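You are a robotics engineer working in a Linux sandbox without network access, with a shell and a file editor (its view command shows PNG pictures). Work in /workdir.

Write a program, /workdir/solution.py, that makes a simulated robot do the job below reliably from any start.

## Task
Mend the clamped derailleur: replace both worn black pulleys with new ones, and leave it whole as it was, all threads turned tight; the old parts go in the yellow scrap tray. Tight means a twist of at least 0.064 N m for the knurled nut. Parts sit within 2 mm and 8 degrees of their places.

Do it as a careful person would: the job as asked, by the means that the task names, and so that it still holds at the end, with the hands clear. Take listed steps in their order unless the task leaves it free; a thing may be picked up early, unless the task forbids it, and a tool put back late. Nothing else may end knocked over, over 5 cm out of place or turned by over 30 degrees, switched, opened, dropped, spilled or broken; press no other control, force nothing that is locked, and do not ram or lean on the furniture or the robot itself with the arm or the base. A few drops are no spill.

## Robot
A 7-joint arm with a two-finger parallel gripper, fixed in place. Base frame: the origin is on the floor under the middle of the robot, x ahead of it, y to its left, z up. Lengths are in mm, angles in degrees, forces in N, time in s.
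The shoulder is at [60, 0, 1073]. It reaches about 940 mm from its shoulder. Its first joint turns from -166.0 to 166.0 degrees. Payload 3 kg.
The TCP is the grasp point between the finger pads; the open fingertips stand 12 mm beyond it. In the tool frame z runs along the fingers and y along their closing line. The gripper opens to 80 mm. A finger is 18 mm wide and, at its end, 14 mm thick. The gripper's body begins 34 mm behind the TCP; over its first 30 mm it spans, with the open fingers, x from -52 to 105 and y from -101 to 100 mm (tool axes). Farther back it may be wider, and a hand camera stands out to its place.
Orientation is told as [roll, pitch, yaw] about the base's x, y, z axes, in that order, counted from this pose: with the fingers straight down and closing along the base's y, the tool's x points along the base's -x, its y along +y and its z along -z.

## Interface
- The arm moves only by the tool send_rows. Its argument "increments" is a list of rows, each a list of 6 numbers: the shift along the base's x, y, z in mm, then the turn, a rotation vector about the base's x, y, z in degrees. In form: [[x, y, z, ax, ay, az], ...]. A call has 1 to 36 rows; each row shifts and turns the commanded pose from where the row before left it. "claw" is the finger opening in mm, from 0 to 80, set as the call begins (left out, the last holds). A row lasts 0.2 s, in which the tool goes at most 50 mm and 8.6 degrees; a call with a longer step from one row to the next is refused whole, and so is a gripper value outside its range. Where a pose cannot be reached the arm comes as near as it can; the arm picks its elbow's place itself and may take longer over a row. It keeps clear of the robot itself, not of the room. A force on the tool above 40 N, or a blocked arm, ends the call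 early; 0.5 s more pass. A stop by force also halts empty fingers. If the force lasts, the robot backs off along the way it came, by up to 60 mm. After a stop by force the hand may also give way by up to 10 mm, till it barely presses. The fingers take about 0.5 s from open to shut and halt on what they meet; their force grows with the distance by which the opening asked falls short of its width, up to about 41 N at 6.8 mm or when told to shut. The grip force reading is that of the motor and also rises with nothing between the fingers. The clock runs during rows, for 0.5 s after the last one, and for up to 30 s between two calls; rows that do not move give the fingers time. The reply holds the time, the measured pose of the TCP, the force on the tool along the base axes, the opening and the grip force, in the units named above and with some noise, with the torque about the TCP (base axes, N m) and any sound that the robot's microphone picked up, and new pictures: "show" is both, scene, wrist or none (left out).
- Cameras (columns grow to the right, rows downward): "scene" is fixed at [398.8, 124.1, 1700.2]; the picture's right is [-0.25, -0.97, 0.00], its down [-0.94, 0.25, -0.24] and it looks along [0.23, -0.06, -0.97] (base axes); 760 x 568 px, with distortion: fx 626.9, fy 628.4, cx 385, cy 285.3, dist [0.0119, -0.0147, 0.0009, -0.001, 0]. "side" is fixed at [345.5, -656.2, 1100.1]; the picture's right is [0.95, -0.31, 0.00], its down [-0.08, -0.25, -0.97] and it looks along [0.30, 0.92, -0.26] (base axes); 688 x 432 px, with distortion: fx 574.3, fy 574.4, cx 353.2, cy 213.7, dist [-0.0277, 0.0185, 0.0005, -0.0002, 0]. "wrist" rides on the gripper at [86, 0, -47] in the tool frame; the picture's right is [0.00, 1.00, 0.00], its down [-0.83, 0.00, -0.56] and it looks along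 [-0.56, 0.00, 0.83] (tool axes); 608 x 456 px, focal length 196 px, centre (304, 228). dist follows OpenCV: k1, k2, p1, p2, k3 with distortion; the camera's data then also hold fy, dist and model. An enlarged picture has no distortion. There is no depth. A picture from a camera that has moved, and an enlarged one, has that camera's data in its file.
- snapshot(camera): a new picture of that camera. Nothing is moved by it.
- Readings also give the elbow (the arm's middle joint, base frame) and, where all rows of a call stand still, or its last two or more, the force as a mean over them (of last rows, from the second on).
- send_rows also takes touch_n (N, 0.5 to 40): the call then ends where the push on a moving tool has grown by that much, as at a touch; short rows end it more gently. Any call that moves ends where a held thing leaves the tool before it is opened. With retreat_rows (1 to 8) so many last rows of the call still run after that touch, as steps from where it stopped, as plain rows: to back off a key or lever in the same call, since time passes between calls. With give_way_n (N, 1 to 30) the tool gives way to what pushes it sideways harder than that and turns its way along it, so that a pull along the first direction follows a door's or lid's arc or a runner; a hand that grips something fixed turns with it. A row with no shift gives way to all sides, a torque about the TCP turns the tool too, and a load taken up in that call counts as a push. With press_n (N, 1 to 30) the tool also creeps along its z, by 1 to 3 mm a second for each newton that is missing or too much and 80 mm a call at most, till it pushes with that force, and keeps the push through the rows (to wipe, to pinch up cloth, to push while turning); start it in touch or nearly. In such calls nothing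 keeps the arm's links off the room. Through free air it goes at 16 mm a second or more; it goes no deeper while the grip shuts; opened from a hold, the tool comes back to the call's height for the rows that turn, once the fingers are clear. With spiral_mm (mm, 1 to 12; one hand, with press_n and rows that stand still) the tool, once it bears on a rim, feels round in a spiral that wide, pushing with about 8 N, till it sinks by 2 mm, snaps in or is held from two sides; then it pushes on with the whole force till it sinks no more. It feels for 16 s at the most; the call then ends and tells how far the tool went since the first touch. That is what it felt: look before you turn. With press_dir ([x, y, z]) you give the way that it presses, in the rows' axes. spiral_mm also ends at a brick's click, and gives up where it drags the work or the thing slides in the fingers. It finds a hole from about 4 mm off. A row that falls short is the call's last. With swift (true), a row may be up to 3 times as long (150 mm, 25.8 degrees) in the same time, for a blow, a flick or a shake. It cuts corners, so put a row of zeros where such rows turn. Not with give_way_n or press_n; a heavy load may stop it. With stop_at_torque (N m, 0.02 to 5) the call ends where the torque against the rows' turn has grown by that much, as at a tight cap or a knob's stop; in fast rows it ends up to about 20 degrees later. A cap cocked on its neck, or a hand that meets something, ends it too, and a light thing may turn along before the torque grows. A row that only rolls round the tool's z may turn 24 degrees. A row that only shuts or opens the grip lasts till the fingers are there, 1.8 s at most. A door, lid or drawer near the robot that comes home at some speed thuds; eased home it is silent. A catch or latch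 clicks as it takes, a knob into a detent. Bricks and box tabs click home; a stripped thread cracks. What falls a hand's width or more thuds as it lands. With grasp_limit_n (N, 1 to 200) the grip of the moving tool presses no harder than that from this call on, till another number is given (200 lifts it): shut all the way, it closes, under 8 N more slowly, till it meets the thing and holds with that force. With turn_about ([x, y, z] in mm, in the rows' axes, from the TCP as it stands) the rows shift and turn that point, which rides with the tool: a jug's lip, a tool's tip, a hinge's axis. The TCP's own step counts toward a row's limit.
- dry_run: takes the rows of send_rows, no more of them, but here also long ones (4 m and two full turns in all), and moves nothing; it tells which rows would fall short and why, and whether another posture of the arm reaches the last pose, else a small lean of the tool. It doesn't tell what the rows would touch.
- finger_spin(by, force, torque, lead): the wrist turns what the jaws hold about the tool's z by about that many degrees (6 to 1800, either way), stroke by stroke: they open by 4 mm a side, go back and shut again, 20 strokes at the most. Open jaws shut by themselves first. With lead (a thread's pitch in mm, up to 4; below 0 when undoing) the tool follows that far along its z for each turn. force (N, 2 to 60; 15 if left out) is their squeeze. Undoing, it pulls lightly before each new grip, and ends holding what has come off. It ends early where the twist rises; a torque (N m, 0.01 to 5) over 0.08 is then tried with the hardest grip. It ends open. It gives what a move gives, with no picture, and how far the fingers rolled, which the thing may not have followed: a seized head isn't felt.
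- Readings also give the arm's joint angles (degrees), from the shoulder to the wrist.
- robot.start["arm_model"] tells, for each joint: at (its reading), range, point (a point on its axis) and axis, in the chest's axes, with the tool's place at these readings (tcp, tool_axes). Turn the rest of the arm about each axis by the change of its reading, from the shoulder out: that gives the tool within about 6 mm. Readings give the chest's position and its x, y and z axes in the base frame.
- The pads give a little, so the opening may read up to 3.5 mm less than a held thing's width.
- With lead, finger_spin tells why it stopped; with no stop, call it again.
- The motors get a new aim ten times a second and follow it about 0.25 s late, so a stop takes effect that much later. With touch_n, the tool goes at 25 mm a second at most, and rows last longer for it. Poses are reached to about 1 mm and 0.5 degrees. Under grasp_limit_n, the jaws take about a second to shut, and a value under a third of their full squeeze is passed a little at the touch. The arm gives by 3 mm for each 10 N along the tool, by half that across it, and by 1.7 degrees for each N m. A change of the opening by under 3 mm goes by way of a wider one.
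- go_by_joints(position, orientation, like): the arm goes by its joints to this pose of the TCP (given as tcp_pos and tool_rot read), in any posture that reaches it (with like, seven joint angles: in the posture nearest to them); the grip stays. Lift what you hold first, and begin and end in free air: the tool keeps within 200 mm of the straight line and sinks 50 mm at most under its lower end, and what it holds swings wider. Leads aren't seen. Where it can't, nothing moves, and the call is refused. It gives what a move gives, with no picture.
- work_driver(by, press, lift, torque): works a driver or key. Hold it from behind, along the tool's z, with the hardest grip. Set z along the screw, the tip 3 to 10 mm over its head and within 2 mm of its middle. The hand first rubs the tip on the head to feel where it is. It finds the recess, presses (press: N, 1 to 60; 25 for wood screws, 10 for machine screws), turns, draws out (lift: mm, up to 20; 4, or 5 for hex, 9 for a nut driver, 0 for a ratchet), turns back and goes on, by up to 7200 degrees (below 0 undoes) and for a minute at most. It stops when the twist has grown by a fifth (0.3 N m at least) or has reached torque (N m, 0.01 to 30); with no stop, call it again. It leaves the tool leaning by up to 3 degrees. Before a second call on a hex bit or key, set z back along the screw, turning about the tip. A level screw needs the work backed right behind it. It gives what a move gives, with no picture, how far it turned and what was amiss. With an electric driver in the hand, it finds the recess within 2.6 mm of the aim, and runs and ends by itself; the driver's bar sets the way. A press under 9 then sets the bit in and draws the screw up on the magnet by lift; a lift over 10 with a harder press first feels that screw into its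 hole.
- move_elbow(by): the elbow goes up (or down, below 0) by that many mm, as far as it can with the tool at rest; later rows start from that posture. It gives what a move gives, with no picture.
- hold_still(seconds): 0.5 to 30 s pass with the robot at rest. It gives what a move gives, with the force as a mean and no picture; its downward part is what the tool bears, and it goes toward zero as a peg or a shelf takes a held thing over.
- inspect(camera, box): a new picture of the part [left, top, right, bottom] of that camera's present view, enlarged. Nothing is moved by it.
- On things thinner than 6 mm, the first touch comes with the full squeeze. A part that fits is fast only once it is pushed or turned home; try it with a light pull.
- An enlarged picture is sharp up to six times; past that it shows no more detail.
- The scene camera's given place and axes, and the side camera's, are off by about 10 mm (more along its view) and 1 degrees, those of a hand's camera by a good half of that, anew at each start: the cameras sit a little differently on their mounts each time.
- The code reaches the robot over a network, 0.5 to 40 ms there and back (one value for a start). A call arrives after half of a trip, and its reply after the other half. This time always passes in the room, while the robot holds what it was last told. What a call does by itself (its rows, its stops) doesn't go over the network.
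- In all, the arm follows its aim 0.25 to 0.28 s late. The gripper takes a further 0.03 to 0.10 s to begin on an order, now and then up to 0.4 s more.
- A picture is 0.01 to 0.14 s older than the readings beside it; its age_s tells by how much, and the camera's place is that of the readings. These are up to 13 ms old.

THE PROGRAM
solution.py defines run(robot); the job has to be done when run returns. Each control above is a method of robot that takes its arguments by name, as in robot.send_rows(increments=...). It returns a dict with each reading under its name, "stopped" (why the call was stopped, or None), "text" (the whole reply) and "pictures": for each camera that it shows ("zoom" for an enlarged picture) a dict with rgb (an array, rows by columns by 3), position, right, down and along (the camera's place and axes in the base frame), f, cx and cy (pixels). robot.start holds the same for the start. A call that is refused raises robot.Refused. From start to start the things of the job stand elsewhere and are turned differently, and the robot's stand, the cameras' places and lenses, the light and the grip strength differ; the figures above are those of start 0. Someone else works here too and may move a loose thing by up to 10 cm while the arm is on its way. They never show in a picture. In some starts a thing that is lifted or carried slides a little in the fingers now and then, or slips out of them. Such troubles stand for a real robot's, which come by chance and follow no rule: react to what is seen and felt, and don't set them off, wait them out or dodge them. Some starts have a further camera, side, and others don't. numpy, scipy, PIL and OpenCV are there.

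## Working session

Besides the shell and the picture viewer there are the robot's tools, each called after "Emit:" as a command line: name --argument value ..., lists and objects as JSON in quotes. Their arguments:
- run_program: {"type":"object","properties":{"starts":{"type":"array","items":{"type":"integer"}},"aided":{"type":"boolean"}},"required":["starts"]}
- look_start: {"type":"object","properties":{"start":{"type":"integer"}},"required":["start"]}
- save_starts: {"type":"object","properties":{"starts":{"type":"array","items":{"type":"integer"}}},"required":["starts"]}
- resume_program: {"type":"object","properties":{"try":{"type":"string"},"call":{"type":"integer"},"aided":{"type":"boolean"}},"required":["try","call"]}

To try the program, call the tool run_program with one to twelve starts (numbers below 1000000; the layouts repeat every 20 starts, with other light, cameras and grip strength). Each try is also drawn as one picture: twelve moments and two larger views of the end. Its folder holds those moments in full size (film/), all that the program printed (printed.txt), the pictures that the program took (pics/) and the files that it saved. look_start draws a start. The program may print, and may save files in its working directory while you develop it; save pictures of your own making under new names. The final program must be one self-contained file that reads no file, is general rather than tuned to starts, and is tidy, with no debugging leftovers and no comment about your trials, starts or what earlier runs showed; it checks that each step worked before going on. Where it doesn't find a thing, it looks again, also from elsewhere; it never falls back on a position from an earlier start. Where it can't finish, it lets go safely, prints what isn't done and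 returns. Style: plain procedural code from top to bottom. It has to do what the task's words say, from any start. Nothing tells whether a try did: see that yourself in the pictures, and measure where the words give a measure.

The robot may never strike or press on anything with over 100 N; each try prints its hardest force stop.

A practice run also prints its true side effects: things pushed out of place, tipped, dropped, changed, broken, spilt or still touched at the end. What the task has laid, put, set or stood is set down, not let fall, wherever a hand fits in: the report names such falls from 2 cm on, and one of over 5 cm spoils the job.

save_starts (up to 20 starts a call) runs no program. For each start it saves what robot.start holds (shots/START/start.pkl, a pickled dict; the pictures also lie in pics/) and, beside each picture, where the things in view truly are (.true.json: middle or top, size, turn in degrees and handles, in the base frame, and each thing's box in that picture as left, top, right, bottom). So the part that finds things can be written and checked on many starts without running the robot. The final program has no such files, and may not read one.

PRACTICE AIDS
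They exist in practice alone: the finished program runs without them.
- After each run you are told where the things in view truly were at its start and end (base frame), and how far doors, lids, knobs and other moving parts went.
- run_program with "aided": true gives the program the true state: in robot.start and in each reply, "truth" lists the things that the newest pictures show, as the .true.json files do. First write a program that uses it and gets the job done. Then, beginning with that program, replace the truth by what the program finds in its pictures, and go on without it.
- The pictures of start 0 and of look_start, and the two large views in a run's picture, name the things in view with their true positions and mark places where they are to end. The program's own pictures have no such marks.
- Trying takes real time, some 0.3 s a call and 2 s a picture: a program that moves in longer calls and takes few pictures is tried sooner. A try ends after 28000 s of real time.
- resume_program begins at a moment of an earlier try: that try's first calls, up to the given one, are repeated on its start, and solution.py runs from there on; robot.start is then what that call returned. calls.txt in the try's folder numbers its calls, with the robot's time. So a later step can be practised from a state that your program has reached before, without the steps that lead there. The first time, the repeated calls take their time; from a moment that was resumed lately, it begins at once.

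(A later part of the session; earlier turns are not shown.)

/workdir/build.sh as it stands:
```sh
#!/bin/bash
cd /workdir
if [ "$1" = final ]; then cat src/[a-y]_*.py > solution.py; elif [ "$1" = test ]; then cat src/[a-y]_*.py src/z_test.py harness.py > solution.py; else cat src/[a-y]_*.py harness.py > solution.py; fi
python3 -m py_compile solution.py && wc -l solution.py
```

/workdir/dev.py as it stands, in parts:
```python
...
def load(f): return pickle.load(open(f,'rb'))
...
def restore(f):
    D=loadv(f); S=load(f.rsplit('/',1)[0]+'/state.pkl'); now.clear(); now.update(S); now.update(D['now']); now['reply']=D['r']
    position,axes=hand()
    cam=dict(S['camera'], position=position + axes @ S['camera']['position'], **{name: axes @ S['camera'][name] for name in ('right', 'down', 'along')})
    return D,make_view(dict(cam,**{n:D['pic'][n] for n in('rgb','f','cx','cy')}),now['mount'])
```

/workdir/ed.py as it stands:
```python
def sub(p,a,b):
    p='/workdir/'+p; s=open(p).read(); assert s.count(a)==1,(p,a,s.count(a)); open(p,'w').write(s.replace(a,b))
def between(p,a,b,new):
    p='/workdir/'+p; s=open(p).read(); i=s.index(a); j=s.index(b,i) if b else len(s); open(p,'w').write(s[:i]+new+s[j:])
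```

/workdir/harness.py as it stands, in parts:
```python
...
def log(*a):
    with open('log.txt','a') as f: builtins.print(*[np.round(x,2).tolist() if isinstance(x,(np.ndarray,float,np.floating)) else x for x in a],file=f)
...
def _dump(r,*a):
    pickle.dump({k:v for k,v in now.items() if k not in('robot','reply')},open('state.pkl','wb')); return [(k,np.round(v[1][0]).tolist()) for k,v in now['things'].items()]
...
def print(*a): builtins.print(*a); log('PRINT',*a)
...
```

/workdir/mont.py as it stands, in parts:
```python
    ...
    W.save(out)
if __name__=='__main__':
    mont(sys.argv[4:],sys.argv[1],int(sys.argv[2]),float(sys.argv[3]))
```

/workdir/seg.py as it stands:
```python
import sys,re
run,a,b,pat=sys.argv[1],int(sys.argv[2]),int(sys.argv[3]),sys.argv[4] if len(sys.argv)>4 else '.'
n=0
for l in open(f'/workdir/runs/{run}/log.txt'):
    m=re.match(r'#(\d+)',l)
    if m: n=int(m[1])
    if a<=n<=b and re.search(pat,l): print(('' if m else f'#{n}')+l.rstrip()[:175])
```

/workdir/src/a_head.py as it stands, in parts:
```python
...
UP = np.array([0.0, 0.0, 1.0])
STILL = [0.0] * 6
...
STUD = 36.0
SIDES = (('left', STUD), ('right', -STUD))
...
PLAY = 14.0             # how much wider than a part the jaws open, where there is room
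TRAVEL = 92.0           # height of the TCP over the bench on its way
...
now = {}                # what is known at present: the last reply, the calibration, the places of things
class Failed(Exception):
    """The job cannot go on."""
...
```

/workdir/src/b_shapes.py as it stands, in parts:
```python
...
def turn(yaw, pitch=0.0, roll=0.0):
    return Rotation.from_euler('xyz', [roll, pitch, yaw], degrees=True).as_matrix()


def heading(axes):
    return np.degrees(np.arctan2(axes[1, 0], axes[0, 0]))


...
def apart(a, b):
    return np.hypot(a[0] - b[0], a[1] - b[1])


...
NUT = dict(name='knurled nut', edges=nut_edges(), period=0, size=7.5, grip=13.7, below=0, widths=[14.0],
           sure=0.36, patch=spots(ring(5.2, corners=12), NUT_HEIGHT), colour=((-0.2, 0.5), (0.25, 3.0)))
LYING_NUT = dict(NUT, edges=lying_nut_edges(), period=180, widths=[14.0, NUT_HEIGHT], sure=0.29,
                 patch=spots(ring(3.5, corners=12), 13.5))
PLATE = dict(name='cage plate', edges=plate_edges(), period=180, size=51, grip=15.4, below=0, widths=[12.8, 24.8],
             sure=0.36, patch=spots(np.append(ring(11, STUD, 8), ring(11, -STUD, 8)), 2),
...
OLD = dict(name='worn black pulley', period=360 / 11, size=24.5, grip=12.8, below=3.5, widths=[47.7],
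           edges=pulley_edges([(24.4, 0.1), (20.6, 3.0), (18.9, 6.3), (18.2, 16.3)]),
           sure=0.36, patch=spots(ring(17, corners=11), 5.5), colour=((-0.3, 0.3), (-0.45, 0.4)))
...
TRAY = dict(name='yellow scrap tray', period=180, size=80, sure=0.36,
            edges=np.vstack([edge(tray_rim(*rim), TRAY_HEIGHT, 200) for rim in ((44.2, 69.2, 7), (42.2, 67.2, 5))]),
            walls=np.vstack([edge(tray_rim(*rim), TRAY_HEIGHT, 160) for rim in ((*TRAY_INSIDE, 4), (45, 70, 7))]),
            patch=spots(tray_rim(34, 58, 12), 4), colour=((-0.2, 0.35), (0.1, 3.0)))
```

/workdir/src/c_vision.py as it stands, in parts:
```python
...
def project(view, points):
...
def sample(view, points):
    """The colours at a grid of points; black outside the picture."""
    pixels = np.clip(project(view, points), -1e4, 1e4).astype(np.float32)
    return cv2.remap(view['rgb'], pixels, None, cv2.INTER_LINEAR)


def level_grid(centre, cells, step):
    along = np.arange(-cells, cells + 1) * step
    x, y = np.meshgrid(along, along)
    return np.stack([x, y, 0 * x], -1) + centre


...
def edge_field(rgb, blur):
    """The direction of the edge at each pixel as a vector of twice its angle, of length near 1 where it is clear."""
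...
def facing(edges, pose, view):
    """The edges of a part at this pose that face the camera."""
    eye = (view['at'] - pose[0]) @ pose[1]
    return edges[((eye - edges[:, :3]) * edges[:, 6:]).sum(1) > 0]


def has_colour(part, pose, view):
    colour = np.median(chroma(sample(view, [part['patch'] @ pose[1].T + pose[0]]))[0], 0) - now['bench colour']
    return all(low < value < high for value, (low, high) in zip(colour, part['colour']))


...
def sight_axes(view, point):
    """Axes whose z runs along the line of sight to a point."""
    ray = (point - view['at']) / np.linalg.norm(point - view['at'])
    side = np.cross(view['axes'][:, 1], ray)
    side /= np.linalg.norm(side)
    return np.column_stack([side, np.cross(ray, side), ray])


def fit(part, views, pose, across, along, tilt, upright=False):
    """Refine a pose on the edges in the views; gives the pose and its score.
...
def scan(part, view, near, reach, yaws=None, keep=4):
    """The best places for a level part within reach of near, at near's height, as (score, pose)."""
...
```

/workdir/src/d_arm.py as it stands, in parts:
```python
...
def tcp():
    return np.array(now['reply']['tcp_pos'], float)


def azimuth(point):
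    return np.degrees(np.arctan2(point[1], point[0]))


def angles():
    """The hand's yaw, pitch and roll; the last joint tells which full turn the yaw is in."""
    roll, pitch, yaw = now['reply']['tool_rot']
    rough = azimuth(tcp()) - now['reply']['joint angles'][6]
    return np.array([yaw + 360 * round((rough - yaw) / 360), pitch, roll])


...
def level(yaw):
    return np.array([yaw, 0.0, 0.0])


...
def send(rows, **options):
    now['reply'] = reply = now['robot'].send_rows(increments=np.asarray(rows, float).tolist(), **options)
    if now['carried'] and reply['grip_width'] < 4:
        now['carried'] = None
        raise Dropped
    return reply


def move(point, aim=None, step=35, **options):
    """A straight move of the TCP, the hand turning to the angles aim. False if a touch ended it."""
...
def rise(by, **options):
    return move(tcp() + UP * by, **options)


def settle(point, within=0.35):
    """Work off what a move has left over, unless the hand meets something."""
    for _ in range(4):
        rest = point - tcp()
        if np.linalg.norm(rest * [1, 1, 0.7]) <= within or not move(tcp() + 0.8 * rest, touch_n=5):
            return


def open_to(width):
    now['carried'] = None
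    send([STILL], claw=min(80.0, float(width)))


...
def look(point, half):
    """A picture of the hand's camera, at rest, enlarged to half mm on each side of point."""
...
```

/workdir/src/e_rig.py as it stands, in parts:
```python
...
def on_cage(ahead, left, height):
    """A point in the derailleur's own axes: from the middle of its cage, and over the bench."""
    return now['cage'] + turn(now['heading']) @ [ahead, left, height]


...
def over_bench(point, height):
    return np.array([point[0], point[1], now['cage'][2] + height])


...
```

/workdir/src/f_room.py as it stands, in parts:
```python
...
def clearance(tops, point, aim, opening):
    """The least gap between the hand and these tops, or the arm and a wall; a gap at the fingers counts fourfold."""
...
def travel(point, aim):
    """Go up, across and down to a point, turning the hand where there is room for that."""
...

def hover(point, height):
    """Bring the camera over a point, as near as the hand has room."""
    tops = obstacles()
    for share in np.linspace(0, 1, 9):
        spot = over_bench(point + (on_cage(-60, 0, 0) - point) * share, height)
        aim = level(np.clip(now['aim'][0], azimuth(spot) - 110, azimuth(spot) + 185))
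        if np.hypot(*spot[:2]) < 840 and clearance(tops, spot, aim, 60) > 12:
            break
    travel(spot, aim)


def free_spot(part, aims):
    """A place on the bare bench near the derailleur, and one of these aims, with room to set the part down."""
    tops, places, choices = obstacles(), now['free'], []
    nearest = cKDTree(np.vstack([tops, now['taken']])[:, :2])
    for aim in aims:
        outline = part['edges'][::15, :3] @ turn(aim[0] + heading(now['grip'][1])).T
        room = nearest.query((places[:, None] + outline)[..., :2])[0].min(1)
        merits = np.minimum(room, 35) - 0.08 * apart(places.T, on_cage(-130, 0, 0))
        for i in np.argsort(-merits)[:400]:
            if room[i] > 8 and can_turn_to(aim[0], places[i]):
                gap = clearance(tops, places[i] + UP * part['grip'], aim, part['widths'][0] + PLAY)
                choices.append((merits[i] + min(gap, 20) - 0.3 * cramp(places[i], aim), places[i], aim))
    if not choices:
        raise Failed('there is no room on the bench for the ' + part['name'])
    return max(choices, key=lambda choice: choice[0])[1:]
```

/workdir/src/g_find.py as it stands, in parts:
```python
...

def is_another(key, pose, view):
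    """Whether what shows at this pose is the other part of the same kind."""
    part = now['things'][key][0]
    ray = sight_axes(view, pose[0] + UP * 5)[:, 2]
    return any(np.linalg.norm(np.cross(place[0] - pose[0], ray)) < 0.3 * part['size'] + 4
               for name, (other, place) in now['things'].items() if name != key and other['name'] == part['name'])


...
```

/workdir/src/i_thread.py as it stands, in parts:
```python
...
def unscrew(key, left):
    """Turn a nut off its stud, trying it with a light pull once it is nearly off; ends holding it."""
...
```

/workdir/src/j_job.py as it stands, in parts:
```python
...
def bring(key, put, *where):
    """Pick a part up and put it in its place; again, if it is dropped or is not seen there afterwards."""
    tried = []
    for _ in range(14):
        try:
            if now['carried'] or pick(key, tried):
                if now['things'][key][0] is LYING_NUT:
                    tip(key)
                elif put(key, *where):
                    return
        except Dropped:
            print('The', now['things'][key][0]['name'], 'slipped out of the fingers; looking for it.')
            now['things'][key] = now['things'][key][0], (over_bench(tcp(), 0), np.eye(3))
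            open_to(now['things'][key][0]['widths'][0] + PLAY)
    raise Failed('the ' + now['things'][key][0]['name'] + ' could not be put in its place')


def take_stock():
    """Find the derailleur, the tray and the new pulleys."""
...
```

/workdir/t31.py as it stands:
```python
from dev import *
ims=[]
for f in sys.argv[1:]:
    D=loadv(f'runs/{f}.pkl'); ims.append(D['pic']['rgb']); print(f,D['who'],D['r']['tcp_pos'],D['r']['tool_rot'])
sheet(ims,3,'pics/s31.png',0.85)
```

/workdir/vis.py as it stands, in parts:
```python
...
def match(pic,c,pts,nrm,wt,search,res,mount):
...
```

View /workdir/pics/s31.png

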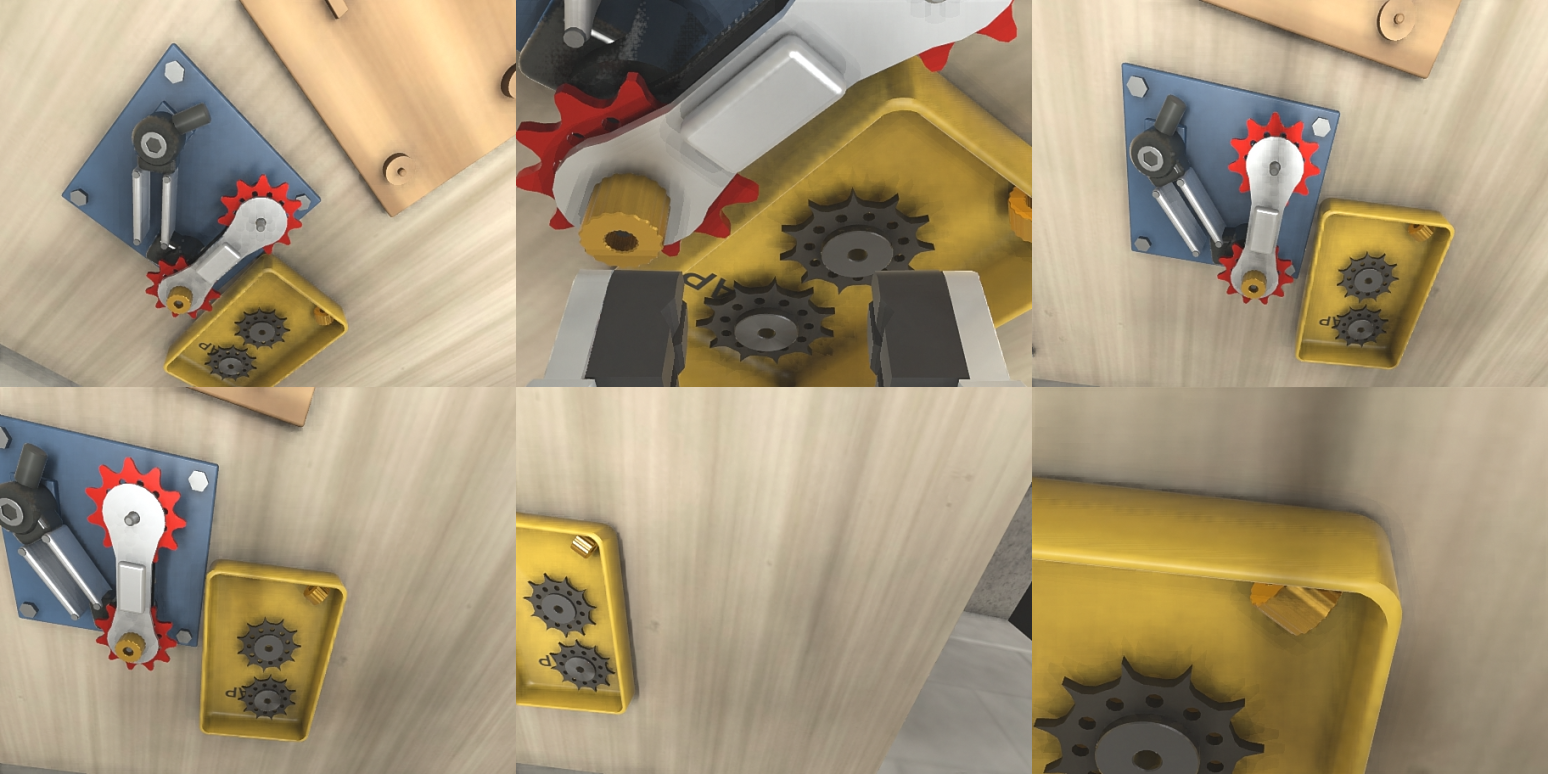

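```bash
cd /workdir && cat > t34.py <<'E'
import glob,re,pickle,numpy as np
for d in sorted(glob.glob('runs/0[012][0-9]_*')):
    if d[5:8] in('026','027','024'): continue
    try: L=open(d+'/log.txt').read().split('\n')
    except: continue
    for i,l in enumerate(L):
        if l.startswith('PRINT') and 'slipped' in l:
            prev=[k for k in L[max(0,i-25):i] if re.match(r'#\d+ \S+ [\d.]+ ',k)]
            print(d[5:],l[10:30])
            for k in prev[-4:]:
                w=k.split(); print('     ',w[0],w[1],w[2:6],'w',w[w.index('w')+1])
            for k in L[i:]:
                if 'TRUE' in k and ' 2 [' in k: print('      ->',k[k.index('TRUE'):]); break
E
python3 t34.py
```

```text
012_start1 knurled nut slipped 
      #92 unscrew/strokes ['143.4', '617.3', '232.3', '810.9'] w 20.5
      #93 unscrew/strokes ['145.5', '617.6', '231.5', '814.6'] w 13.7
      #94 travel/rise/move ['147.2', '617.6', '231.6', '831.6'] w 13.7
      #95 set_down/travel/move ['149.2', '466.9', '191.9', '832.3'] w 0.0
      -> TRUE [495.0, 202.0, 745.0] yaw -116.0 tilt 0
015_start13 knurled nut slipped 
      #101 set_down/travel/move ['158.4', '466.2', '293.2', '797.4'] w 13.9
      #102 set_down/measure_grip/look ['159.1', '466.1', '293.0', '797.5'] w 13.9
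      #104 park/set_down/move ['160.2', '467.1', '290.6', '785.5'] w 14.0
      #105 set_down/settle/move ['161.4', '467.2', '291.7', '785.2'] w 0.0
      -> TRUE [467.0, 296.0, 745.0] yaw -127.0 tilt 0
015_start13 knurled nut slipped 
      #119 pick/settle/move ['173.6', '467.1', '296.1', '753.5'] w 24.3
      #120 bring/pick ['174.5', '467.2', '296.1', '753.4'] w 13.8
      #121 bring/pick/move ['176.4', '466.9', '296.6', '776.4'] w 13.8
      #122 travel/rise/move ['178.4', '466.0', '296.0', '832.2'] w 0.0
      -> TRUE [466.0, 299.0, 745.0] yaw -125.0 tilt 0
021_start23 cage plate slipped o
      #371 bring/pick ['486.1', '464.1', '189.9', '756.3'] w 13.0
      #372 bring/pick/move ['488.0', '463.8', '191.1', '780.0'] w 13.0
      #373 travel/rise/move ['489.3', '463.4', '190.7', '831.7'] w 13.0
      #374 slip_on/travel/move ['490.7', '516.8', '191.2', '831.5'] w 0.0
      -> TRUE [500.0, 190.0, 750.0] yaw -68.0 tilt 25
021_start24 knurled nut slipped 
      #168 set_down/travel/move ['277.0', '365.5', '-298.7', '797.6'] w 14.0
      #169 set_down/measure_grip/look ['277.8', '365.5', '-298.7', '797.5'] w 14.0
      #171 park/set_down/move ['279.1', '363.8', '-299.7', '786.0'] w 14.0
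      #172 park/set_down/move ['281.2', '364.7', '-299.5', '762.1'] w 0.2
      -> TRUE [365.0, -300.0, 745.0] yaw -168.0 tilt 0
022_start30 knurled nut slipped 
      #397 pick/settle/move ['572.8', '467.0', '241.1', '752.9'] w 28.1
      #398 bring/pick ['573.8', '467.0', '241.0', '752.9'] w 14.1
      #399 bring/pick/move ['575.7', '466.6', '241.3', '776.1'] w 14.1
      #400 travel/rise/move ['577.1', '466.9', '241.2', '832.2'] w 0.0
      -> TRUE [450.0, 259.0, 745.0] yaw 145.0 tilt 180
023_start26 knurled nut slipped 
      #265 bring/pick ['366.7', '516.2', '192.1', '753.7'] w 13.5
      #266 bring/pick/move ['368.6', '515.9', '191.3', '778.8'] w 13.5
      #267 travel/rise/move ['370.0', '516.2', '193.0', '831.4'] w 13.5
      #268 slip_on/travel/move ['372.1', '667.6', '230.0', '832.8'] w 0.0
      -> TRUE [574.0, 221.0, 745.0] yaw -107.0 tilt 180
025_start41 knurled nut slipped 
      #401 bring/pick ['529.8', '466.7', '190.3', '753.4'] w 14.0
      #402 bring/pick/move ['531.7', '466.9', '189.9', '777.4'] w 14.0
      #403 travel/rise/move ['533.0', '466.6', '189.5', '832.5'] w 14.0
      #404 slip_on/travel/move ['536.4', '581.0', '220.5', '831.8'] w 0.2
      -> TRUE [531.0, 184.0, 745.0] yaw 18.0 tilt 180
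025_start41 knurled nut slipped 
      #448 set_down/settle/move ['588.9', '466.0', '190.9', '785.3'] w 13.7
      #449 set_down/settle/move ['589.8', '467.3', '192.1', '787.3'] w 13.7
      #450 set_down/settle/move ['590.5', '466.2', '191.9', '786.0'] w 13.7
      #451 park/set_down/move ['592.2', '467.0', '192.1', '762.3'] w 0.0
      -> TRUE [467.0, 192.0, 745.0] yaw 120.0 tilt 180
025_start43 cage plate slipped o
      #421 bring/pick ['553.3', '472.6', '125.9', '755.5'] w 12.8
      #422 bring/pick/move ['555.3', '472.7', '124.2', '778.8'] w 12.8
      #423 travel/rise/move ['556.7', '471.3', '125.2', '834.7'] w 12.8
      #424 slip_on/travel/move ['559.6', '668.2', '196.3', '832.1'] w 0.0
      -> TRUE [592.0, 166.0, 744.0] yaw -89.0 tilt 0
025_start47 new red pulley slipp
      #338 bring/pick ['467.2', '563.2', '8.9', '768.3'] w 47.8
      #339 bring/pick/move ['469.1', '561.8', '9.4', '791.6'] w 47.8
      #340 travel/rise/move ['470.2', '563.3', '9.5', '832.3'] w 47.8
      #341 slip_on/travel/move ['472.6', '617.3', '153.2', '831.3'] w 0.0
      -> TRUE [624.0, 31.0, 754.0] yaw -98.0 tilt 0
025_start50 knurled nut slipped 
      #164 unscrew/strokes ['274.2', '618.2', '209.1', '811.0'] w 20.7
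      #165 unscrew/strokes ['276.3', '618.1', '209.7', '814.4'] w 14.0
      #166 travel/rise/move ['278.1', '617.7', '209.5', '832.1'] w 14.0
      #167 set_down/travel/move ['280.2', '466.9', '295.9', '831.7'] w 0.2
      -> TRUE [467.0, 243.0, 745.0] yaw -123.0 tilt 0
```

```bash
cd /workdir && cat > t35.py <<'E'
from dev import *
import glob,re
# pictures in which a nut truly lies on its side
rows=[]
for d in sorted(glob.glob('runs/02[456]_*')):
    for f in sorted(glob.glob(d+'/v*.pkl')):
        D=load(f)
        t=[x for x in (D['truth'] or []) if x['name']=='knurled nut' and 'centre' in x and 60<x['tilt']<120]
        if t and ('find' in D['who'] or 'pick' in D['who']): rows.append((f,D['who'],t[0]['centre'],t[0]['yaw']))
pickle.dump(rows,open('lying.pkl','wb'))
import collections
print(collections.Counter((r[0].split('/')[1],r[1]) for r in rows))
E
python3 t35.py
```

```text
Counter({('026_start2', 'find/look_closely/look'): 19, ('026_start7', 'find/look_closely/look'): 16, ('026_start2', 'bring/pick/look'): 13, ('026_start7', 'pick/find/look'): 11, ('026_start2', 'pick/find/look'): 3, ('024_start21', 'find/look_closely/look'): 2, ('024_start21', 'turn_over/pick/look'): 2, ('024_start22', 'find/look_closely/look'): 2, ('024_start22', 'turn_over/pick/look'): 2, ('024_start25', 'find/look_closely/look'): 2, ('024_start33', 'find/look_closely/look'): 2, ('024_start33', 'turn_over/pick/look'): 2, ('026_start10', 'find/look_closely/look'): 2, ('026_start11', 'find/look_closely/look'): 2, ('024_start25', 'turn_over/pick/look'): 1, ('024_start25', 'bring/pick/look'): 1, ('025_start41', 'find/look_closely/look'): 1, ('025_start41', 'turn_over/pick/look'): 1, ('025_start50', 'find/look_closely/look'): 1, ('025_start50', 'turn_over/pick/look'): 1, ('026_start10', 'pick/find/look'):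 1, ('026_start10', 'bring/pick/look'): 1, ('026_start11', 'pick/find/look'): 1, ('026_start11', 'bring/pick/look'): 1, ('026_start7', 'turn_over/pick/look'): 1, ('026_start7', 'bring/pick/look'): 1})
```

```bash
cd /workdir && cat > t36.py <<'E'
from dev import *
rows=load('lying.pkl')
def scan2(part, view, near, reach, yaws=None, keep=4, w=1.0):
    step = max(0.25, reach / 200, part['size'] / 70, 0.8 * np.linalg.norm(near - view['at']) / view['f'])
    if yaws is None:
        yaws = np.arange(0, part['period'] or 1, np.degrees(3 * step / part['size']))
    top = near + UP * np.median(part['edges'][:, 2])
    inner, outer = int((part['size'] + 12) / step), int(reach / step) + 1
    field = edge_field(sample(view, level_grid(top, inner + outer, step)), 1.3)
    maps = []
    for yaw in yaws:
        edges = facing(part['edges'], (near, turn(yaw)), view)
        rays = edges[:, :3] @ turn(yaw).T + near - view['at']
        flat = view['at'] + rays * (top[2] - view['at'][2]) / rays[:, 2:] - top
        way = edges[:, 3:6] @ turn(yaw).T
        way = way - rays * way[:, 2:] / rays[:, 2:]
        angle = 2 * np.arctan2(way[:, 1], way[:, 0])
        cell = np.clip(np.rint(flat / step).astype(int) + inner, 0, 2 * inner)
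        mm=[]
        for g in (np.abs(edges[:,3])>0.7, np.abs(edges[:,3])<=0.7):
            stamp = np.zeros((2 * inner + 1, 2 * inner + 1, 2), np.float32)
            np.add.at(stamp, (cell[g, 1], cell[g, 0]), np.column_stack([np.cos(angle), np.sin(angle)])[g] / g.sum())
            mm.append(cv2.matchTemplate(field, stamp, cv2.TM_CCORR))
        maps.append(w*np.minimum(*mm)+(1-w)*(mm[0]+mm[1])/2)
    score, which = np.max(maps, 0), np.argmax(maps, 0)
    places = level_grid(near, outer, step)
    found = []
    for _ in range(keep):
        cell = np.unravel_index(np.argmax(score), score.shape)
        found.append((score[cell], (places[cell], turn(yaws[which[cell]]))))
        score[np.linalg.norm(places - places[cell], axis=-1) < 0.4 * part['size']] = -1
    return found
if __name__=='__main__':
  for f,who,c,yaw in rows:
    if 'pick/look' in who: continue
    D,view=restore(f); c=np.array(c,float)
    wide='pick/find' in who
    p=project(view,c)
    if not(0<p[0]<608 and 0<p[1]<456): continue
    near=np.array([*D['r']['tcp_pos'][:2],c[2]-7.4]) if wide else np.append(c[:2]+[4,-3],c[2]-7.4)
    if apart(near,c)>150: continue
    out=[]
    for fn in (scan,scan2):
        r=[(s,p) for s,p in fn(LYING_NUT,view,near,120 if wide else 20,keep=12) if has_colour(LYING_NUT,p,view)]
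        t=[s for s,p in r if apart(p[0],c)<3]; o=[s for s,p in r if apart(p[0],c)>12]
        out.append('%.2f/%.2f'%(max(t,default=0),max(o,default=0)))
    print(f[5:],'W' if wide else 'c',c,*out)
E
python3 t36.py
```

```text
024_start21/v0144.pkl c [465. 185. 748.] 0.48/0.00 0.42/0.00
024_start21/v0226.pkl c [467. 185. 748.] 0.47/0.00 0.43/0.00
024_start22/v0137.pkl c [403.  95. 748.] 0.60/0.00 0.57/0.00
024_start22/v0219.pkl c [404.  94. 748.] 0.62/0.00 0.57/0.00
024_start25/v0139.pkl c [515. 198. 748.] 0.62/0.00 0.57/0.00
024_start25/v0160.pkl c [516. 200. 748.] 0.61/0.29 0.56/0.00
024_start33/v0143.pkl c [465. 284. 748.] 0.51/0.00 0.44/0.00
024_start33/v0237.pkl c [464. 285. 748.] 0.52/0.00 0.44/0.00
025_start41/v0526.pkl c [468. 132. 748.] 0.48/0.00 0.45/0.00
025_start50/v0558.pkl c [463. 236. 747.] 0.50/0.00 0.40/0.00
026_start10/v0182.pkl W [521. 262. 748.] 0.45/0.28 0.43/0.28
026_start10/v0185.pkl c [521. 262. 748.] 0.52/0.00 0.46/0.00
026_start11/v0182.pkl W [598. 263. 748.] 0.42/0.00 0.40/0.00
026_start11/v0185.pkl c [598. 263. 748.] 0.65/0.00 0.60/0.00
026_start2/v0114.pkl W [514. 202. 754.] 0.00/0.32 0.00/0.29
026_start2/v0120.pkl c [514. 202. 754.] 0.47/0.20 0.44/0.18
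026_start2/v0129.pkl c [514. 202. 754.] 0.23/0.18 0.09/0.12
026_start2/v0138.pkl c [514. 202. 754.] 0.22/0.14 0.10/0.07
026_start2/v0147.pkl c [514. 202. 754.] 0.24/0.16 0.10/0.08
026_start2/v0156.pkl c [514. 202. 754.] 0.27/0.16 0.14/0.07
026_start2/v0165.pkl c [514. 202. 754.] 0.24/0.16 0.12/0.09
026_start2/v0174.pkl c [514. 202. 754.] 0.45/0.22 0.43/0.20
026_start2/v0183.pkl c [514. 202. 754.] 0.42/0.00 0.40/0.20
026_start2/v0192.pkl c [514. 202. 754.] 0.20/0.29 0.07/0.22
026_start2/v0196.pkl W [514. 202. 754.] 0.00/0.35 0.00/0.30
026_start2/v0205.pkl c [514. 202. 754.] 0.35/0.28 0.34/0.26
026_start2/v0209.pkl W [514. 202. 754.] 0.36/0.36 0.00/0.27
026_start2/v0212.pkl c [514. 202. 754.] 0.26/0.16 0.12/0.07
026_start2/v0221.pkl c [514. 202. 754.] 0.26/0.16 0.15/0.08
026_start2/v0230.pkl c [514. 202. 754.] 0.45/0.00 0.44/0.19
026_start2/v0252.pkl c [516. 199. 754.] 0.45/0.29 0.43/0.22
026_start2/v0269.pkl c [515. 197. 754.] 0.48/0.26 0.47/0.18
026_start7/v0679.pkl c [449. 180. 748.] 0.65/0.00 0.58/0.00
026_start7/v0820.pkl W [509. 194. 751.] 0.00/0.31 0.00/0.25
026_start7/v0835.pkl W [509. 194. 751.] 0.00/0.35 0.00/0.35
026_start7/v0842.pkl W [509. 194. 751.] 0.00/0.39 0.26/0.34
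026_start7/v0882.pkl W [509. 194. 751.] 0.00/0.33 0.00/0.27
026_start7/v0885.pkl c [509. 194. 751.] 0.21/0.20 0.20/0.17
026_start7/v0888.pkl c [509. 194. 751.] 0.19/0.18 0.18/0.17
```

```bash
cd /workdir && cat > e1.py <<'E'
from ed import *
sub('src/b_shapes.py','widths=[12.8, 24.8]','widths=[12.8, 26.6]')
sub('src/j_job.py','range(14)','range(30)')
sub('src/f_room.py','''def hover(point, height):
    """Bring the camera over a point, as near as the hand has room."""''','''def hover(point, height, yaw):
    """Bring the camera over a point, as near as the hand has room."""''')
sub('src/f_room.py',"np.clip(now['aim'][0], azimuth(spot) - 110","np.clip(yaw, azimuth(spot) - 110")
between('src/g_find.py','def is_another','',
'''def could_be(key, shape, pose, view):
    """Whether what shows at this pose has the part's colour, and is not the other part of the same kind."""
    ray = sight_axes(view, pose[0] + UP * 5)[:, 2]
    twins = [place for name, (other, place) in now['things'].items() if name != key and other['name'] == shape['name']]
    return has_colour(shape, pose, view) and all(
        np.linalg.norm(np.cross(twin[0] - pose[0], ray)) > 0.3 * shape['size'] + 4 for twin in twins)


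def candidates(key, view, near, reach, heights):
    """What could be this part in the picture, the likeliest first, as (shape, pose)."""
    part = now['things'][key][0]
    shapes = (NUT, LYING_NUT) if part['name'] == NUT['name'] else (part,)
    found = [(score, shape, pose) for shape in shapes for height in heights
             for score, pose in scan(shape, view, over_bench(near, height), reach)
             if score > 0.17 and could_be(key, shape, pose, view)]
    return [entry[1:] for entry in sorted(found, key=lambda entry: -entry[0])]


def look_closely(key, part, guess, reach):
    """Note the part's pose if it is within reach of the pose guess; gives the picture that shows it."""
    near, height = guess[0], guess[0][2] - now['cage'][2]
    hover(near, max(TRAVEL, height + 2 * part['size']), now['aim'][0])
    view = look(near + UP * 5, part['size'] + reach + 8)
    fits = [(shape, *fit(shape, [view], pose, 1, 4, 4))
            for shape, pose in candidates(key, view, near, reach, [height])[:2]]
    shape, pose, score = max(fits, key=lambda entry: entry[2], default=(part, guess, 0))
    if score < shape['sure']:
        shape, (pose, score) = part, fit(part, [view], guess, 2, 5, 4)
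        if score < 0.42 or not could_be(key, shape, pose, view):
            return None
    now['things'][key] = shape, pose
    return view


def find(key):
    """Look for a part where it was last, then from higher up around there, then all over the bench from three sides."""
    part, last = now['things'][key]
    view = look_closely(key, part, last, 25 if part is TRAY else 14)
    if view:
        return view
    around = [on_cage(ahead, left, 0) for ahead in (-230, -70, 90) for left in (-170, 0, 150)]
    for yaw in (now['aim'][0], now['heading'] - 30, now['heading'] + 150):
        for middle in [last[0]] + sorted(around, key=lambda point: apart(point, last[0])):
            hover(middle, 190, yaw)
            wide = look(over_bench(middle, 10), 125 + part['size'])
            tried = []
            for shape, pose in candidates(key, wide, middle, 120, [0] if part is TRAY else [2, 16, 50]):
                if len(tried) < 3 and all(apart(pose[0], other) > 15 for other in tried):
                    tried.append(pose[0])
                    pose, score = fit(shape, [wide], pose, 1, 12, 6)
                    view = score > 0.25 and look_closely(key, shape, pose, 20)
                    if view:
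                        return view
    raise Failed('the ' + part['name'] + ' was not found')


''')
E
python3 e1.py && cat > t37.py <<'E'
from dev import *
for w,c in(('0363','0366'),('0363','0369'),('0376','0379'),('0334','0359')):
    D,wide=restore(f'runs/026_start5/v{w}.pkl')
    sh,pose=candidates('right old',wide,np.array([671,180,740.]),120,[50])[0] if False else (OLD,scan(OLD,wide,np.array([671,180,790.]),20)[0][1])
    pose,s=fit(OLD,[wide],pose,1,12,6)
    D,view=restore(f'runs/026_start5/v{c}.pkl')
    p,s2=fit(OLD,[view],pose,2,5,4)
    print(w,c,pose[0].round(1),round(s,2),p[0].round(1),round(s2,2),has_colour(OLD,p,view))
E
python3 t37.py; python3 seg.py 026_start4 505 560 'free_spot|choose|PRINT|let_go|measure' | head -20
```

```text
0363 0366 [671.1 180.3 788.4] 0.51 [670.2 179.7 790. ] 0.49 True
0363 0369 [671.1 180.3 788.4] 0.51 [670.6 179.8 789.9] 0.48 True
0376 0379 [670.5 179.7 789.3] 0.53 [670.5 179.9 789.8] 0.48 True
0334 0359 [670.5 177.1 790.1] 0.59 [670.5 179.5 789.7] 0.48 True
#519    free_spot [445.85, -290.58, 740.08] [-45.1, 0.0, 0.0]
#520PRINT FORCED plate at [-97.0, 15.0, 46.0] tilt 0.0
#522PRINT The cage plate slipped out of the fingers; looking for it.
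#527    choose_grip [-45.17, 0.0, -0.0] [0.0, 0.0, 15.4] 38.8
#538    free_spot [445.85, -290.58, 740.08] [-45.1, 0.0, 0.0]
#542 set_down/measure_grip/look 682.7 446.1 -288.1 802.6 r -0.3 -0.1 -44.7 F 0.03 0.18 -0.33 Mz 0.03 w 26.5 g 47.9 j2 21/-42 | 0.0 0.0 0.0
#543 set_down/measure_grip/look PIC
#543    measure_grip [0.09, -0.14, -15.74] [-0.48, 0.1, 89.91]
#548 set_down/let_go/open_to 689.0 445.4 -290.9 756.2 r 0.0 0.1 -44.6 F 0.02 -0.11 0.07 Mz -0.01 w 33.6 g 0.1 j2 29/-48 | 0.0 0.0 0.0
#549 let_go/rise/move 690.1 445.8 -291.0 785.8 r 0.0 0.0 -45.1 F 0.3 0.2 -0.2 Mz 0.01 w 33.6 g 0.1 j2 24/-50 | 0.0 0.0 30.0
#556    choose_grip [-45.04, 0.0, -0.0] [0.0, 0.0, 15.4] 38.8
```

```bash
cd /workdir && for s in 3 8 11; do echo == $s; n=$(grep -n "FORCED plate" runs/026_start$s/log.txt | tail -1 | cut -d: -f1); tail -n +$n runs/026_start$s/log.txt | grep -E "bring/pick [0-9]|fit cage plate 2" | head -6 | cut -c1-170; done; python3 t31.py 026_start8/$(cd runs/026_start8; ls v02[345]*.pkl | sed -n 3p | sed s/.pkl//) 026_start3/$(cd runs/026_start3; ls v02[345]*.pkl | sed -n 3p | sed s/.pkl//) 026_start11/$(cd runs/026_start11; ls v06[123]*.pkl | sed -n 3p | sed s/.pkl//)
```

```text
== 3
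    fit cage plate 2 [592.43, 216.37, 745.99] yaw 144.01 slant 1.21 score 0.82 TRUE [592.0, 216.0, 744.0] yaw -36.0 tilt 179
#252 bring/bring/pick 371.0 592.7 216.6 761.8 r -0.2 0.2 -35.9 F 0.04 0.06 -0.02 Mz -0.01 w 0.1 g 36.4 j2 36/-4 | 0.0 0.0 0.0
    fit cage plate 2 [592.54, 216.27, 746.06] yaw 144.06 slant 0.84 score 0.84 TRUE [592.0, 216.0, 744.0] yaw -36.0 tilt 179
#267 bring/bring/pick 385.0 592.4 216.1 762.1 r 0.4 0.2 -35.9 F 0.18 0.13 0.1 Mz -0.01 w 0.2 g 37.0 j2 35/-8 | 0.0 0.0 0.0
    fit cage plate 2 [592.74, 215.99, 745.52] yaw 144.02 slant 1.04 score 0.82 TRUE [592.0, 216.0, 744.0] yaw -36.0 tilt 179
#288 bring/bring/pick 403.1 592.7 215.3 760.5 r -0.1 0.0 -36.0 F -0.06 -0.04 0.11 Mz 0.02 w 0.1 g 36.7 j2 36/-1 | 0.0 0.0 0.0
== 8
    fit cage plate 2 [564.15, 169.76, 748.09] yaw 39.63 slant 14.14 score 0.79 TRUE [564.0, 170.0, 746.0] yaw -140.0 tilt 165
#252 bring/bring/pick 375.3 566.3 167.4 762.5 r 11.7 -0.9 39.9 F 0.18 0.0 -0.15 Mz -0.01 w 0.0 g 30.4 j2 34/-66 | 0.0 0.0 0.0
    fit cage plate 2 [564.22, 169.97, 747.65] yaw 39.6 slant 13.72 score 0.77 TRUE [564.0, 170.0, 746.0] yaw -140.0 tilt 165
#270 bring/bring/pick 392.4 566.1 167.6 763.2 r 11.4 -2.1 39.6 F -0.03 -0.01 -0.13 Mz -0.01 w 0.0 g 30.1 j2 34/-68 | 0.0 0.0 0.0
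    fit cage plate 2 [564.06, 169.85, 748.19] yaw 39.59 slant 14.0 score 0.8 TRUE [564.0, 170.0, 746.0] yaw -140.0 tilt 165
#287 bring/bring/pick 410.8 566.1 167.1 763.3 r 1.9 11.9 -50.5 F -0.18 0.15 -0.01 Mz 0.03 w 0.0 g 29.5 j2 32/-33 | 0.0 0.0 0.0
== 11
    fit cage plate 2 [586.22, 229.04, 745.76] yaw 82.25 slant 0.68 score 0.82 TRUE [586.0, 229.0, 744.0] yaw -98.0 tilt 180
    fit cage plate 2 [586.02, 228.81, 746.01] yaw 82.24 slant 0.09 score 0.8 TRUE [586.0, 229.0, 744.0] yaw -98.0 tilt 180
#652 bring/bring/pick 854.9 586.3 227.7 761.3 r -0.1 0.1 -8.2 F 0.21 0.15 0.0 Mz 0.01 w 0.0 g 30.4 j2 36/25 | 0.0 0.0 0.0
    fit cage plate 2 [586.0, 228.61, 746.43] yaw 82.17 slant 0.26 score 0.78 TRUE [586.0, 229.0, 744.0] yaw -98.0 tilt 180
    fit cage plate 2 [586.05, 228.83, 746.09] yaw 82.24 slant 0.12 score 0.81 TRUE [586.0, 229.0, 744.0] yaw -98.0 tilt 180
#685 bring/bring/pick 890.7 586.0 228.8 761.5 r -0.4 -0.1 -7.7 F 0.04 -0.01 -0.04 Mz -0.01 w 0.1 g 30.7 j2 36/24 | 0.0 0.0 0.0
026_start8/v0241 find/look_closely/look [563.4, 169.5, 851.3] [-0.1, 0.1, 90.1]
026_start3/v0241 find/look_closely/look [593.7, 217.1, 847.1] [0.1, 0.0, 90.2]
026_start11/v0619 find/look_closely/look [584.8, 229.4, 847.8] [0.2, -0.3, 89.9]
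```

View /workdir/pics/s31.png

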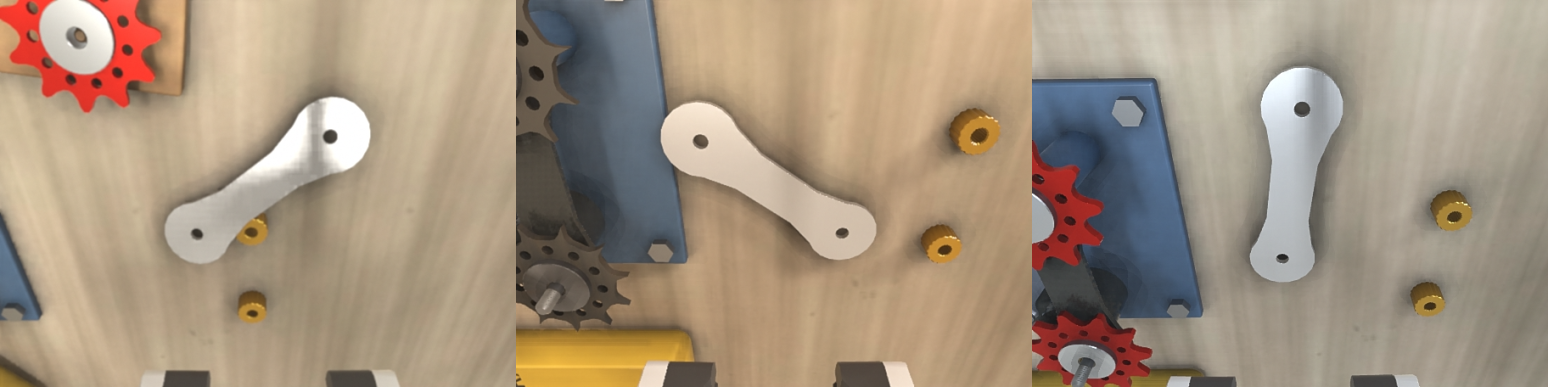

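```bash
cd /workdir && cat > e1.py <<'E'
from ed import *
sub('src/f_room.py','''    """A place on the bare bench near the derailleur, and one of these aims, with room to set the part down."""''',
'''    """A place on the bare bench, and one of these aims, with room to set the part down and to take it up again."""''')
sub('src/f_room.py','''                gap = clearance(tops, places[i] + UP * part['grip'], aim, part['widths'][0] + PLAY)
''','''                gap = min(clearance(tops, places[i] + UP * part['grip'], way, part['widths'][0] + PLAY)
                          for way in (aim, level(now['heading'] + 90)))
''')
E
python3 e1.py; cat > src/z_test.py <<'E'
def run(robot):
    now.clear()
    now.update(robot=robot, reply=robot.start, mount=np.zeros(6), things={}, carried=None)
    now['aim'] = angles()
    take_stock()
    for side, left in SIDES:
        unscrew(side + ' nut', left)
        bring(side + ' nut', park)
    bring('plate', park)
    _dump(None)
    send([STILL])
E
./build.sh test
```

```text
1274 solution.py
```

Emit:
run_program --starts '[0]' --aided true

```text
start 0: the program ran to its end; ended at 323 s after 215 calls; force stops 0; side effects: none; picture: runs/028_start0/film.png
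truly, at the start (base frame, mm): cage plate middle [668.0, 95.0, 795.0], turned -90.0 degrees; new red pulley middle [536.0, -18.0, 762.0], turned -89.0 degrees; new red pulley middle [537.0, -94.0, 762.0], turned -89.0 degrees; knurled nut middle [668.0, 131.0, 798.0], turned -90.0 degrees; knurled nut middle [668.0, 59.0, 798.0], turned -90.0 degrees; worn black pulley middle [668.0, 131.0, 787.0], turned -90.0 degrees; worn black pulley middle [668.0, 59.0, 787.0], turned -90.0 degrees; yellow scrap tray top [639.0, 225.0, 747.0], turned -5.0 degrees; yellow scrap tray middle [639.0, 226.0, 756.0], turned -5.0 degrees
truly, at the end (base frame, mm): cage plate middle [455.0, 119.0, 744.0], turned -90.0 degrees; new red pulley middle [536.0, -18.0, 762.0], turned -89.0 degrees; new red pulley middle [537.0, -94.0, 762.0], turned -89.0 degrees; knurled nut middle [516.0, 94.0, 745.0], turned -129.0 degrees; knurled nut middle [499.0, 47.0, 745.0], turned -123.0 degrees; worn black pulley middle [668.0, 131.0, 787.0], turned -90.0 degrees; worn black pulley middle [668.0, 59.0, 787.0], turned -90.0 degrees; yellow scrap tray top [639.0, 225.0, 747.0], turned -5.0 degrees; yellow scrap tray middle [639.0, 226.0, 756.0], turned -5.0 degrees; peg board middle [586.0, -55.0, 751.0], turned -89.0 degrees; shiny fourteen-tooth sprocket middle [608.0, -190.0, 777.0], turned -90.0 degrees; shiny eighteen-tooth sprocket middle [656.0, -190.0, 785.0], turned -90.0 degrees; shiny twenty-five-tooth sprocket middle [705.0, -190.0, 799.0], turned -90.0 degrees; slotted block middle [703.0, -190.0, 751.0], turned -90.0 degrees; shiny twenty-two-tooth sprocket middle [753.0, -190.0, 793.0], turned -90.0 degrees
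```

```bash
cd /workdir && cat > src/z_test.py <<'E'
import pickle
def run(robot):
    now.clear(); now.update(pickle.load(open('/workdir/runs/028_start0/state.pkl','rb')))
    now.update(robot=robot, reply=robot.start, carried=None); now['aim']=angles()
    find('plate'); pose=now['things']['plate'][1]
    yaw=heading(pose[1])+180*round((90-heading(pose[1]))/180)
    head=pose[0]-turn(yaw)@[STUD,0,0]
    open_to(42); travel(head+UP*45,level(yaw)); settle(head+UP*45)
    move(head+UP*8.5,step=3,touch_n=3)
    send([STILL]*3,claw=0,grasp_limit_n=3)
    send([STILL]*3)
    look(head,70)
    rise(50,step=5); robot.snapshot(camera='scene'); look(tcp()-UP*10,70)
    rise(70,step=5); robot.snapshot(camera='scene'); look(tcp()-UP*10,70)
    move(tcp(),[yaw,30,0]); robot.snapshot(camera='scene'); look(tcp()-UP*10,70)
    move(tcp(),[yaw,65,0]); robot.snapshot(camera='scene'); look(tcp()-UP*10,70)
    robot.snapshot(camera='side')
E
./build.sh test
```

```text
1280 solution.py
```

Emit:
resume_program --try "028_start0" --call 215 --aided true

```text
start 0: the program ran to its end; ended at 358 s after 31 calls; force stops 0; side effects: mech plate is still touched; picture: runs/029_start0/film.png
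truly, at the start (base frame, mm): cage plate middle [668.0, 95.0, 795.0], turned -90.0 degrees; new red pulley middle [536.0, -18.0, 762.0], turned -89.0 degrees; new red pulley middle [537.0, -94.0, 762.0], turned -89.0 degrees; knurled nut middle [668.0, 131.0, 798.0], turned -90.0 degrees; knurled nut middle [668.0, 59.0, 798.0], turned -90.0 degrees; worn black pulley middle [668.0, 131.0, 787.0], turned -90.0 degrees; worn black pulley middle [668.0, 59.0, 787.0], turned -90.0 degrees; yellow scrap tray top [639.0, 225.0, 747.0], turned -5.0 degrees; yellow scrap tray middle [639.0, 226.0, 756.0], turned -5.0 degrees
truly, at the end (base frame, mm): cage plate middle [459.0, 54.0, 835.0], turned 108.0 degrees; new red pulley middle [536.0, -18.0, 762.0], turned -89.0 degrees; new red pulley middle [537.0, -94.0, 762.0], turned -89.0 degrees; knurled nut middle [516.0, 93.0, 745.0], turned -124.0 degrees; knurled nut middle [499.0, 47.0, 745.0], turned -123.0 degrees; worn black pulley middle [668.0, 131.0, 787.0], turned -90.0 degrees; worn black pulley middle [668.0, 59.0, 787.0], turned -90.0 degrees; yellow scrap tray top [639.0, 225.0, 747.0], turned -5.0 degrees; peg board middle [586.0, -55.0, 751.0], turned -89.0 degrees; yellow scrap tray middle [639.0, 226.0, 756.0], turned -5.0 degrees; shiny fourteen-tooth sprocket middle [608.0, -190.0, 777.0], turned -90.0 degrees; shiny eighteen-tooth sprocket middle [656.0, -190.0, 785.0], turned -90.0 degrees; shiny twenty-five-tooth sprocket middle [705.0, -190.0, 799.0], turned -90.0 degrees; slotted block middle [703.0, -190.0, 751.0], turned -90.0 degrees; shiny twenty-two-tooth sprocket middle [753.0, -190.0, 793.0], turned -90.0 degrees; sprocket spacer middle [607.0, -312.0, 767.0], turned -90.0 degrees
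```

```bash
cd /workdir && cat > pl.py <<'E'
import sys,glob,pickle
for f in sorted(glob.glob(f'/workdir/runs/{sys.argv[1]}/v*.pkl')):
    D=pickle.load(open(f,'rb')); t=[x for x in (D['truth'] or []) if x['name']=='cage plate' and 'centre' in x]
    if len(sys.argv)<3 or int(f[-8:-4])>=int(sys.argv[2]): print(f[-9:-4],D['who'],D['r']['tcp_pos'],D['r']['tool_rot'],D['r']['grip_width'],D['r']['grip_force'],[(x['centre'],x['yaw'],x['tilt']) for x in t])
E
python3 pl.py 029_start0; ls runs/029_start0/pics | tail -5; python3 - <<'E'
from PIL import Image
import glob
fs=sorted(glob.glob('/workdir/runs/029_start0/pics/*wrist*.png')+glob.glob('/workdir/runs/029_start0/pics/*zoom*.png'))[-5:]+sorted(glob.glob('/workdir/runs/029_start0/pics/*side*.png'))[-1:]
im=Image.new('RGB',(1500,750))
for i,f in enumerate(fs): im.paste(Image.open(f).resize((500,375)),(i%3*500,i//3*375))
im.save('/workdir/pics/s31.png')
E
```

```text
v0003 find/look_closely/look [454.8, 120.1, 842.0] [-0.1, -0.1, 89.6] 19.8 0.1 [([454.0, 118.0, 744.0], -90.0, 0)]
v0014 look [453.6, 83.6, 752.3] [0.0, 0.1, 89.6] 29.7 3.8 [([454.0, 118.0, 744.0], -91.0, 0)]
v0016  [452.7, 82.3, 800.8] [0.1, 0.1, 89.6] 29.6 3.7 [([454.0, 112.0, 772.0], -92.0, 34)]
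v0018 look [452.9, 82.4, 800.8] [0.0, 0.1, 89.6] 29.6 3.3 [([454.0, 113.0, 772.0], -92.0, 34)]
v0020  [453.2, 82.7, 872.0] [0.0, 0.1, 89.6] 29.6 3.6 [([456.0, 93.0, 826.0], -106.0, 75)]
v0022 look [453.3, 82.6, 872.0] [-0.1, -0.4, 89.6] 29.6 4.1 [([456.0, 94.0, 826.0], -106.0, 75)]
v0024  [453.7, 83.6, 871.5] [0.2, 30.0, 89.2] 29.6 3.5 [([456.0, 71.0, 827.0], 106.0, 103)]
v0026 look [453.3, 83.7, 871.1] [0.3, 29.9, 89.3] 29.6 3.5 [([456.0, 71.0, 826.0], 106.0, 103)]
v0028  [453.4, 82.6, 872.3] [0.0, 65.1, 89.5] 29.0 1.9 [([459.0, 55.0, 835.0], 108.0, 122)]
v0030 look [453.1, 82.5, 872.0] [0.1, 65.1, 89.7] 29.0 2.9 [([459.0, 54.0, 835.0], 108.0, 122)]
v0031  [453.1, 82.5, 872.0] [0.1, 65.1, 89.7] 29.0 2.9 [([459.0, 54.0, 835.0], 108.0, 122)]
282_scene.png
284_zoom.json
284_zoom.png
285_side.json
285_side.png
```

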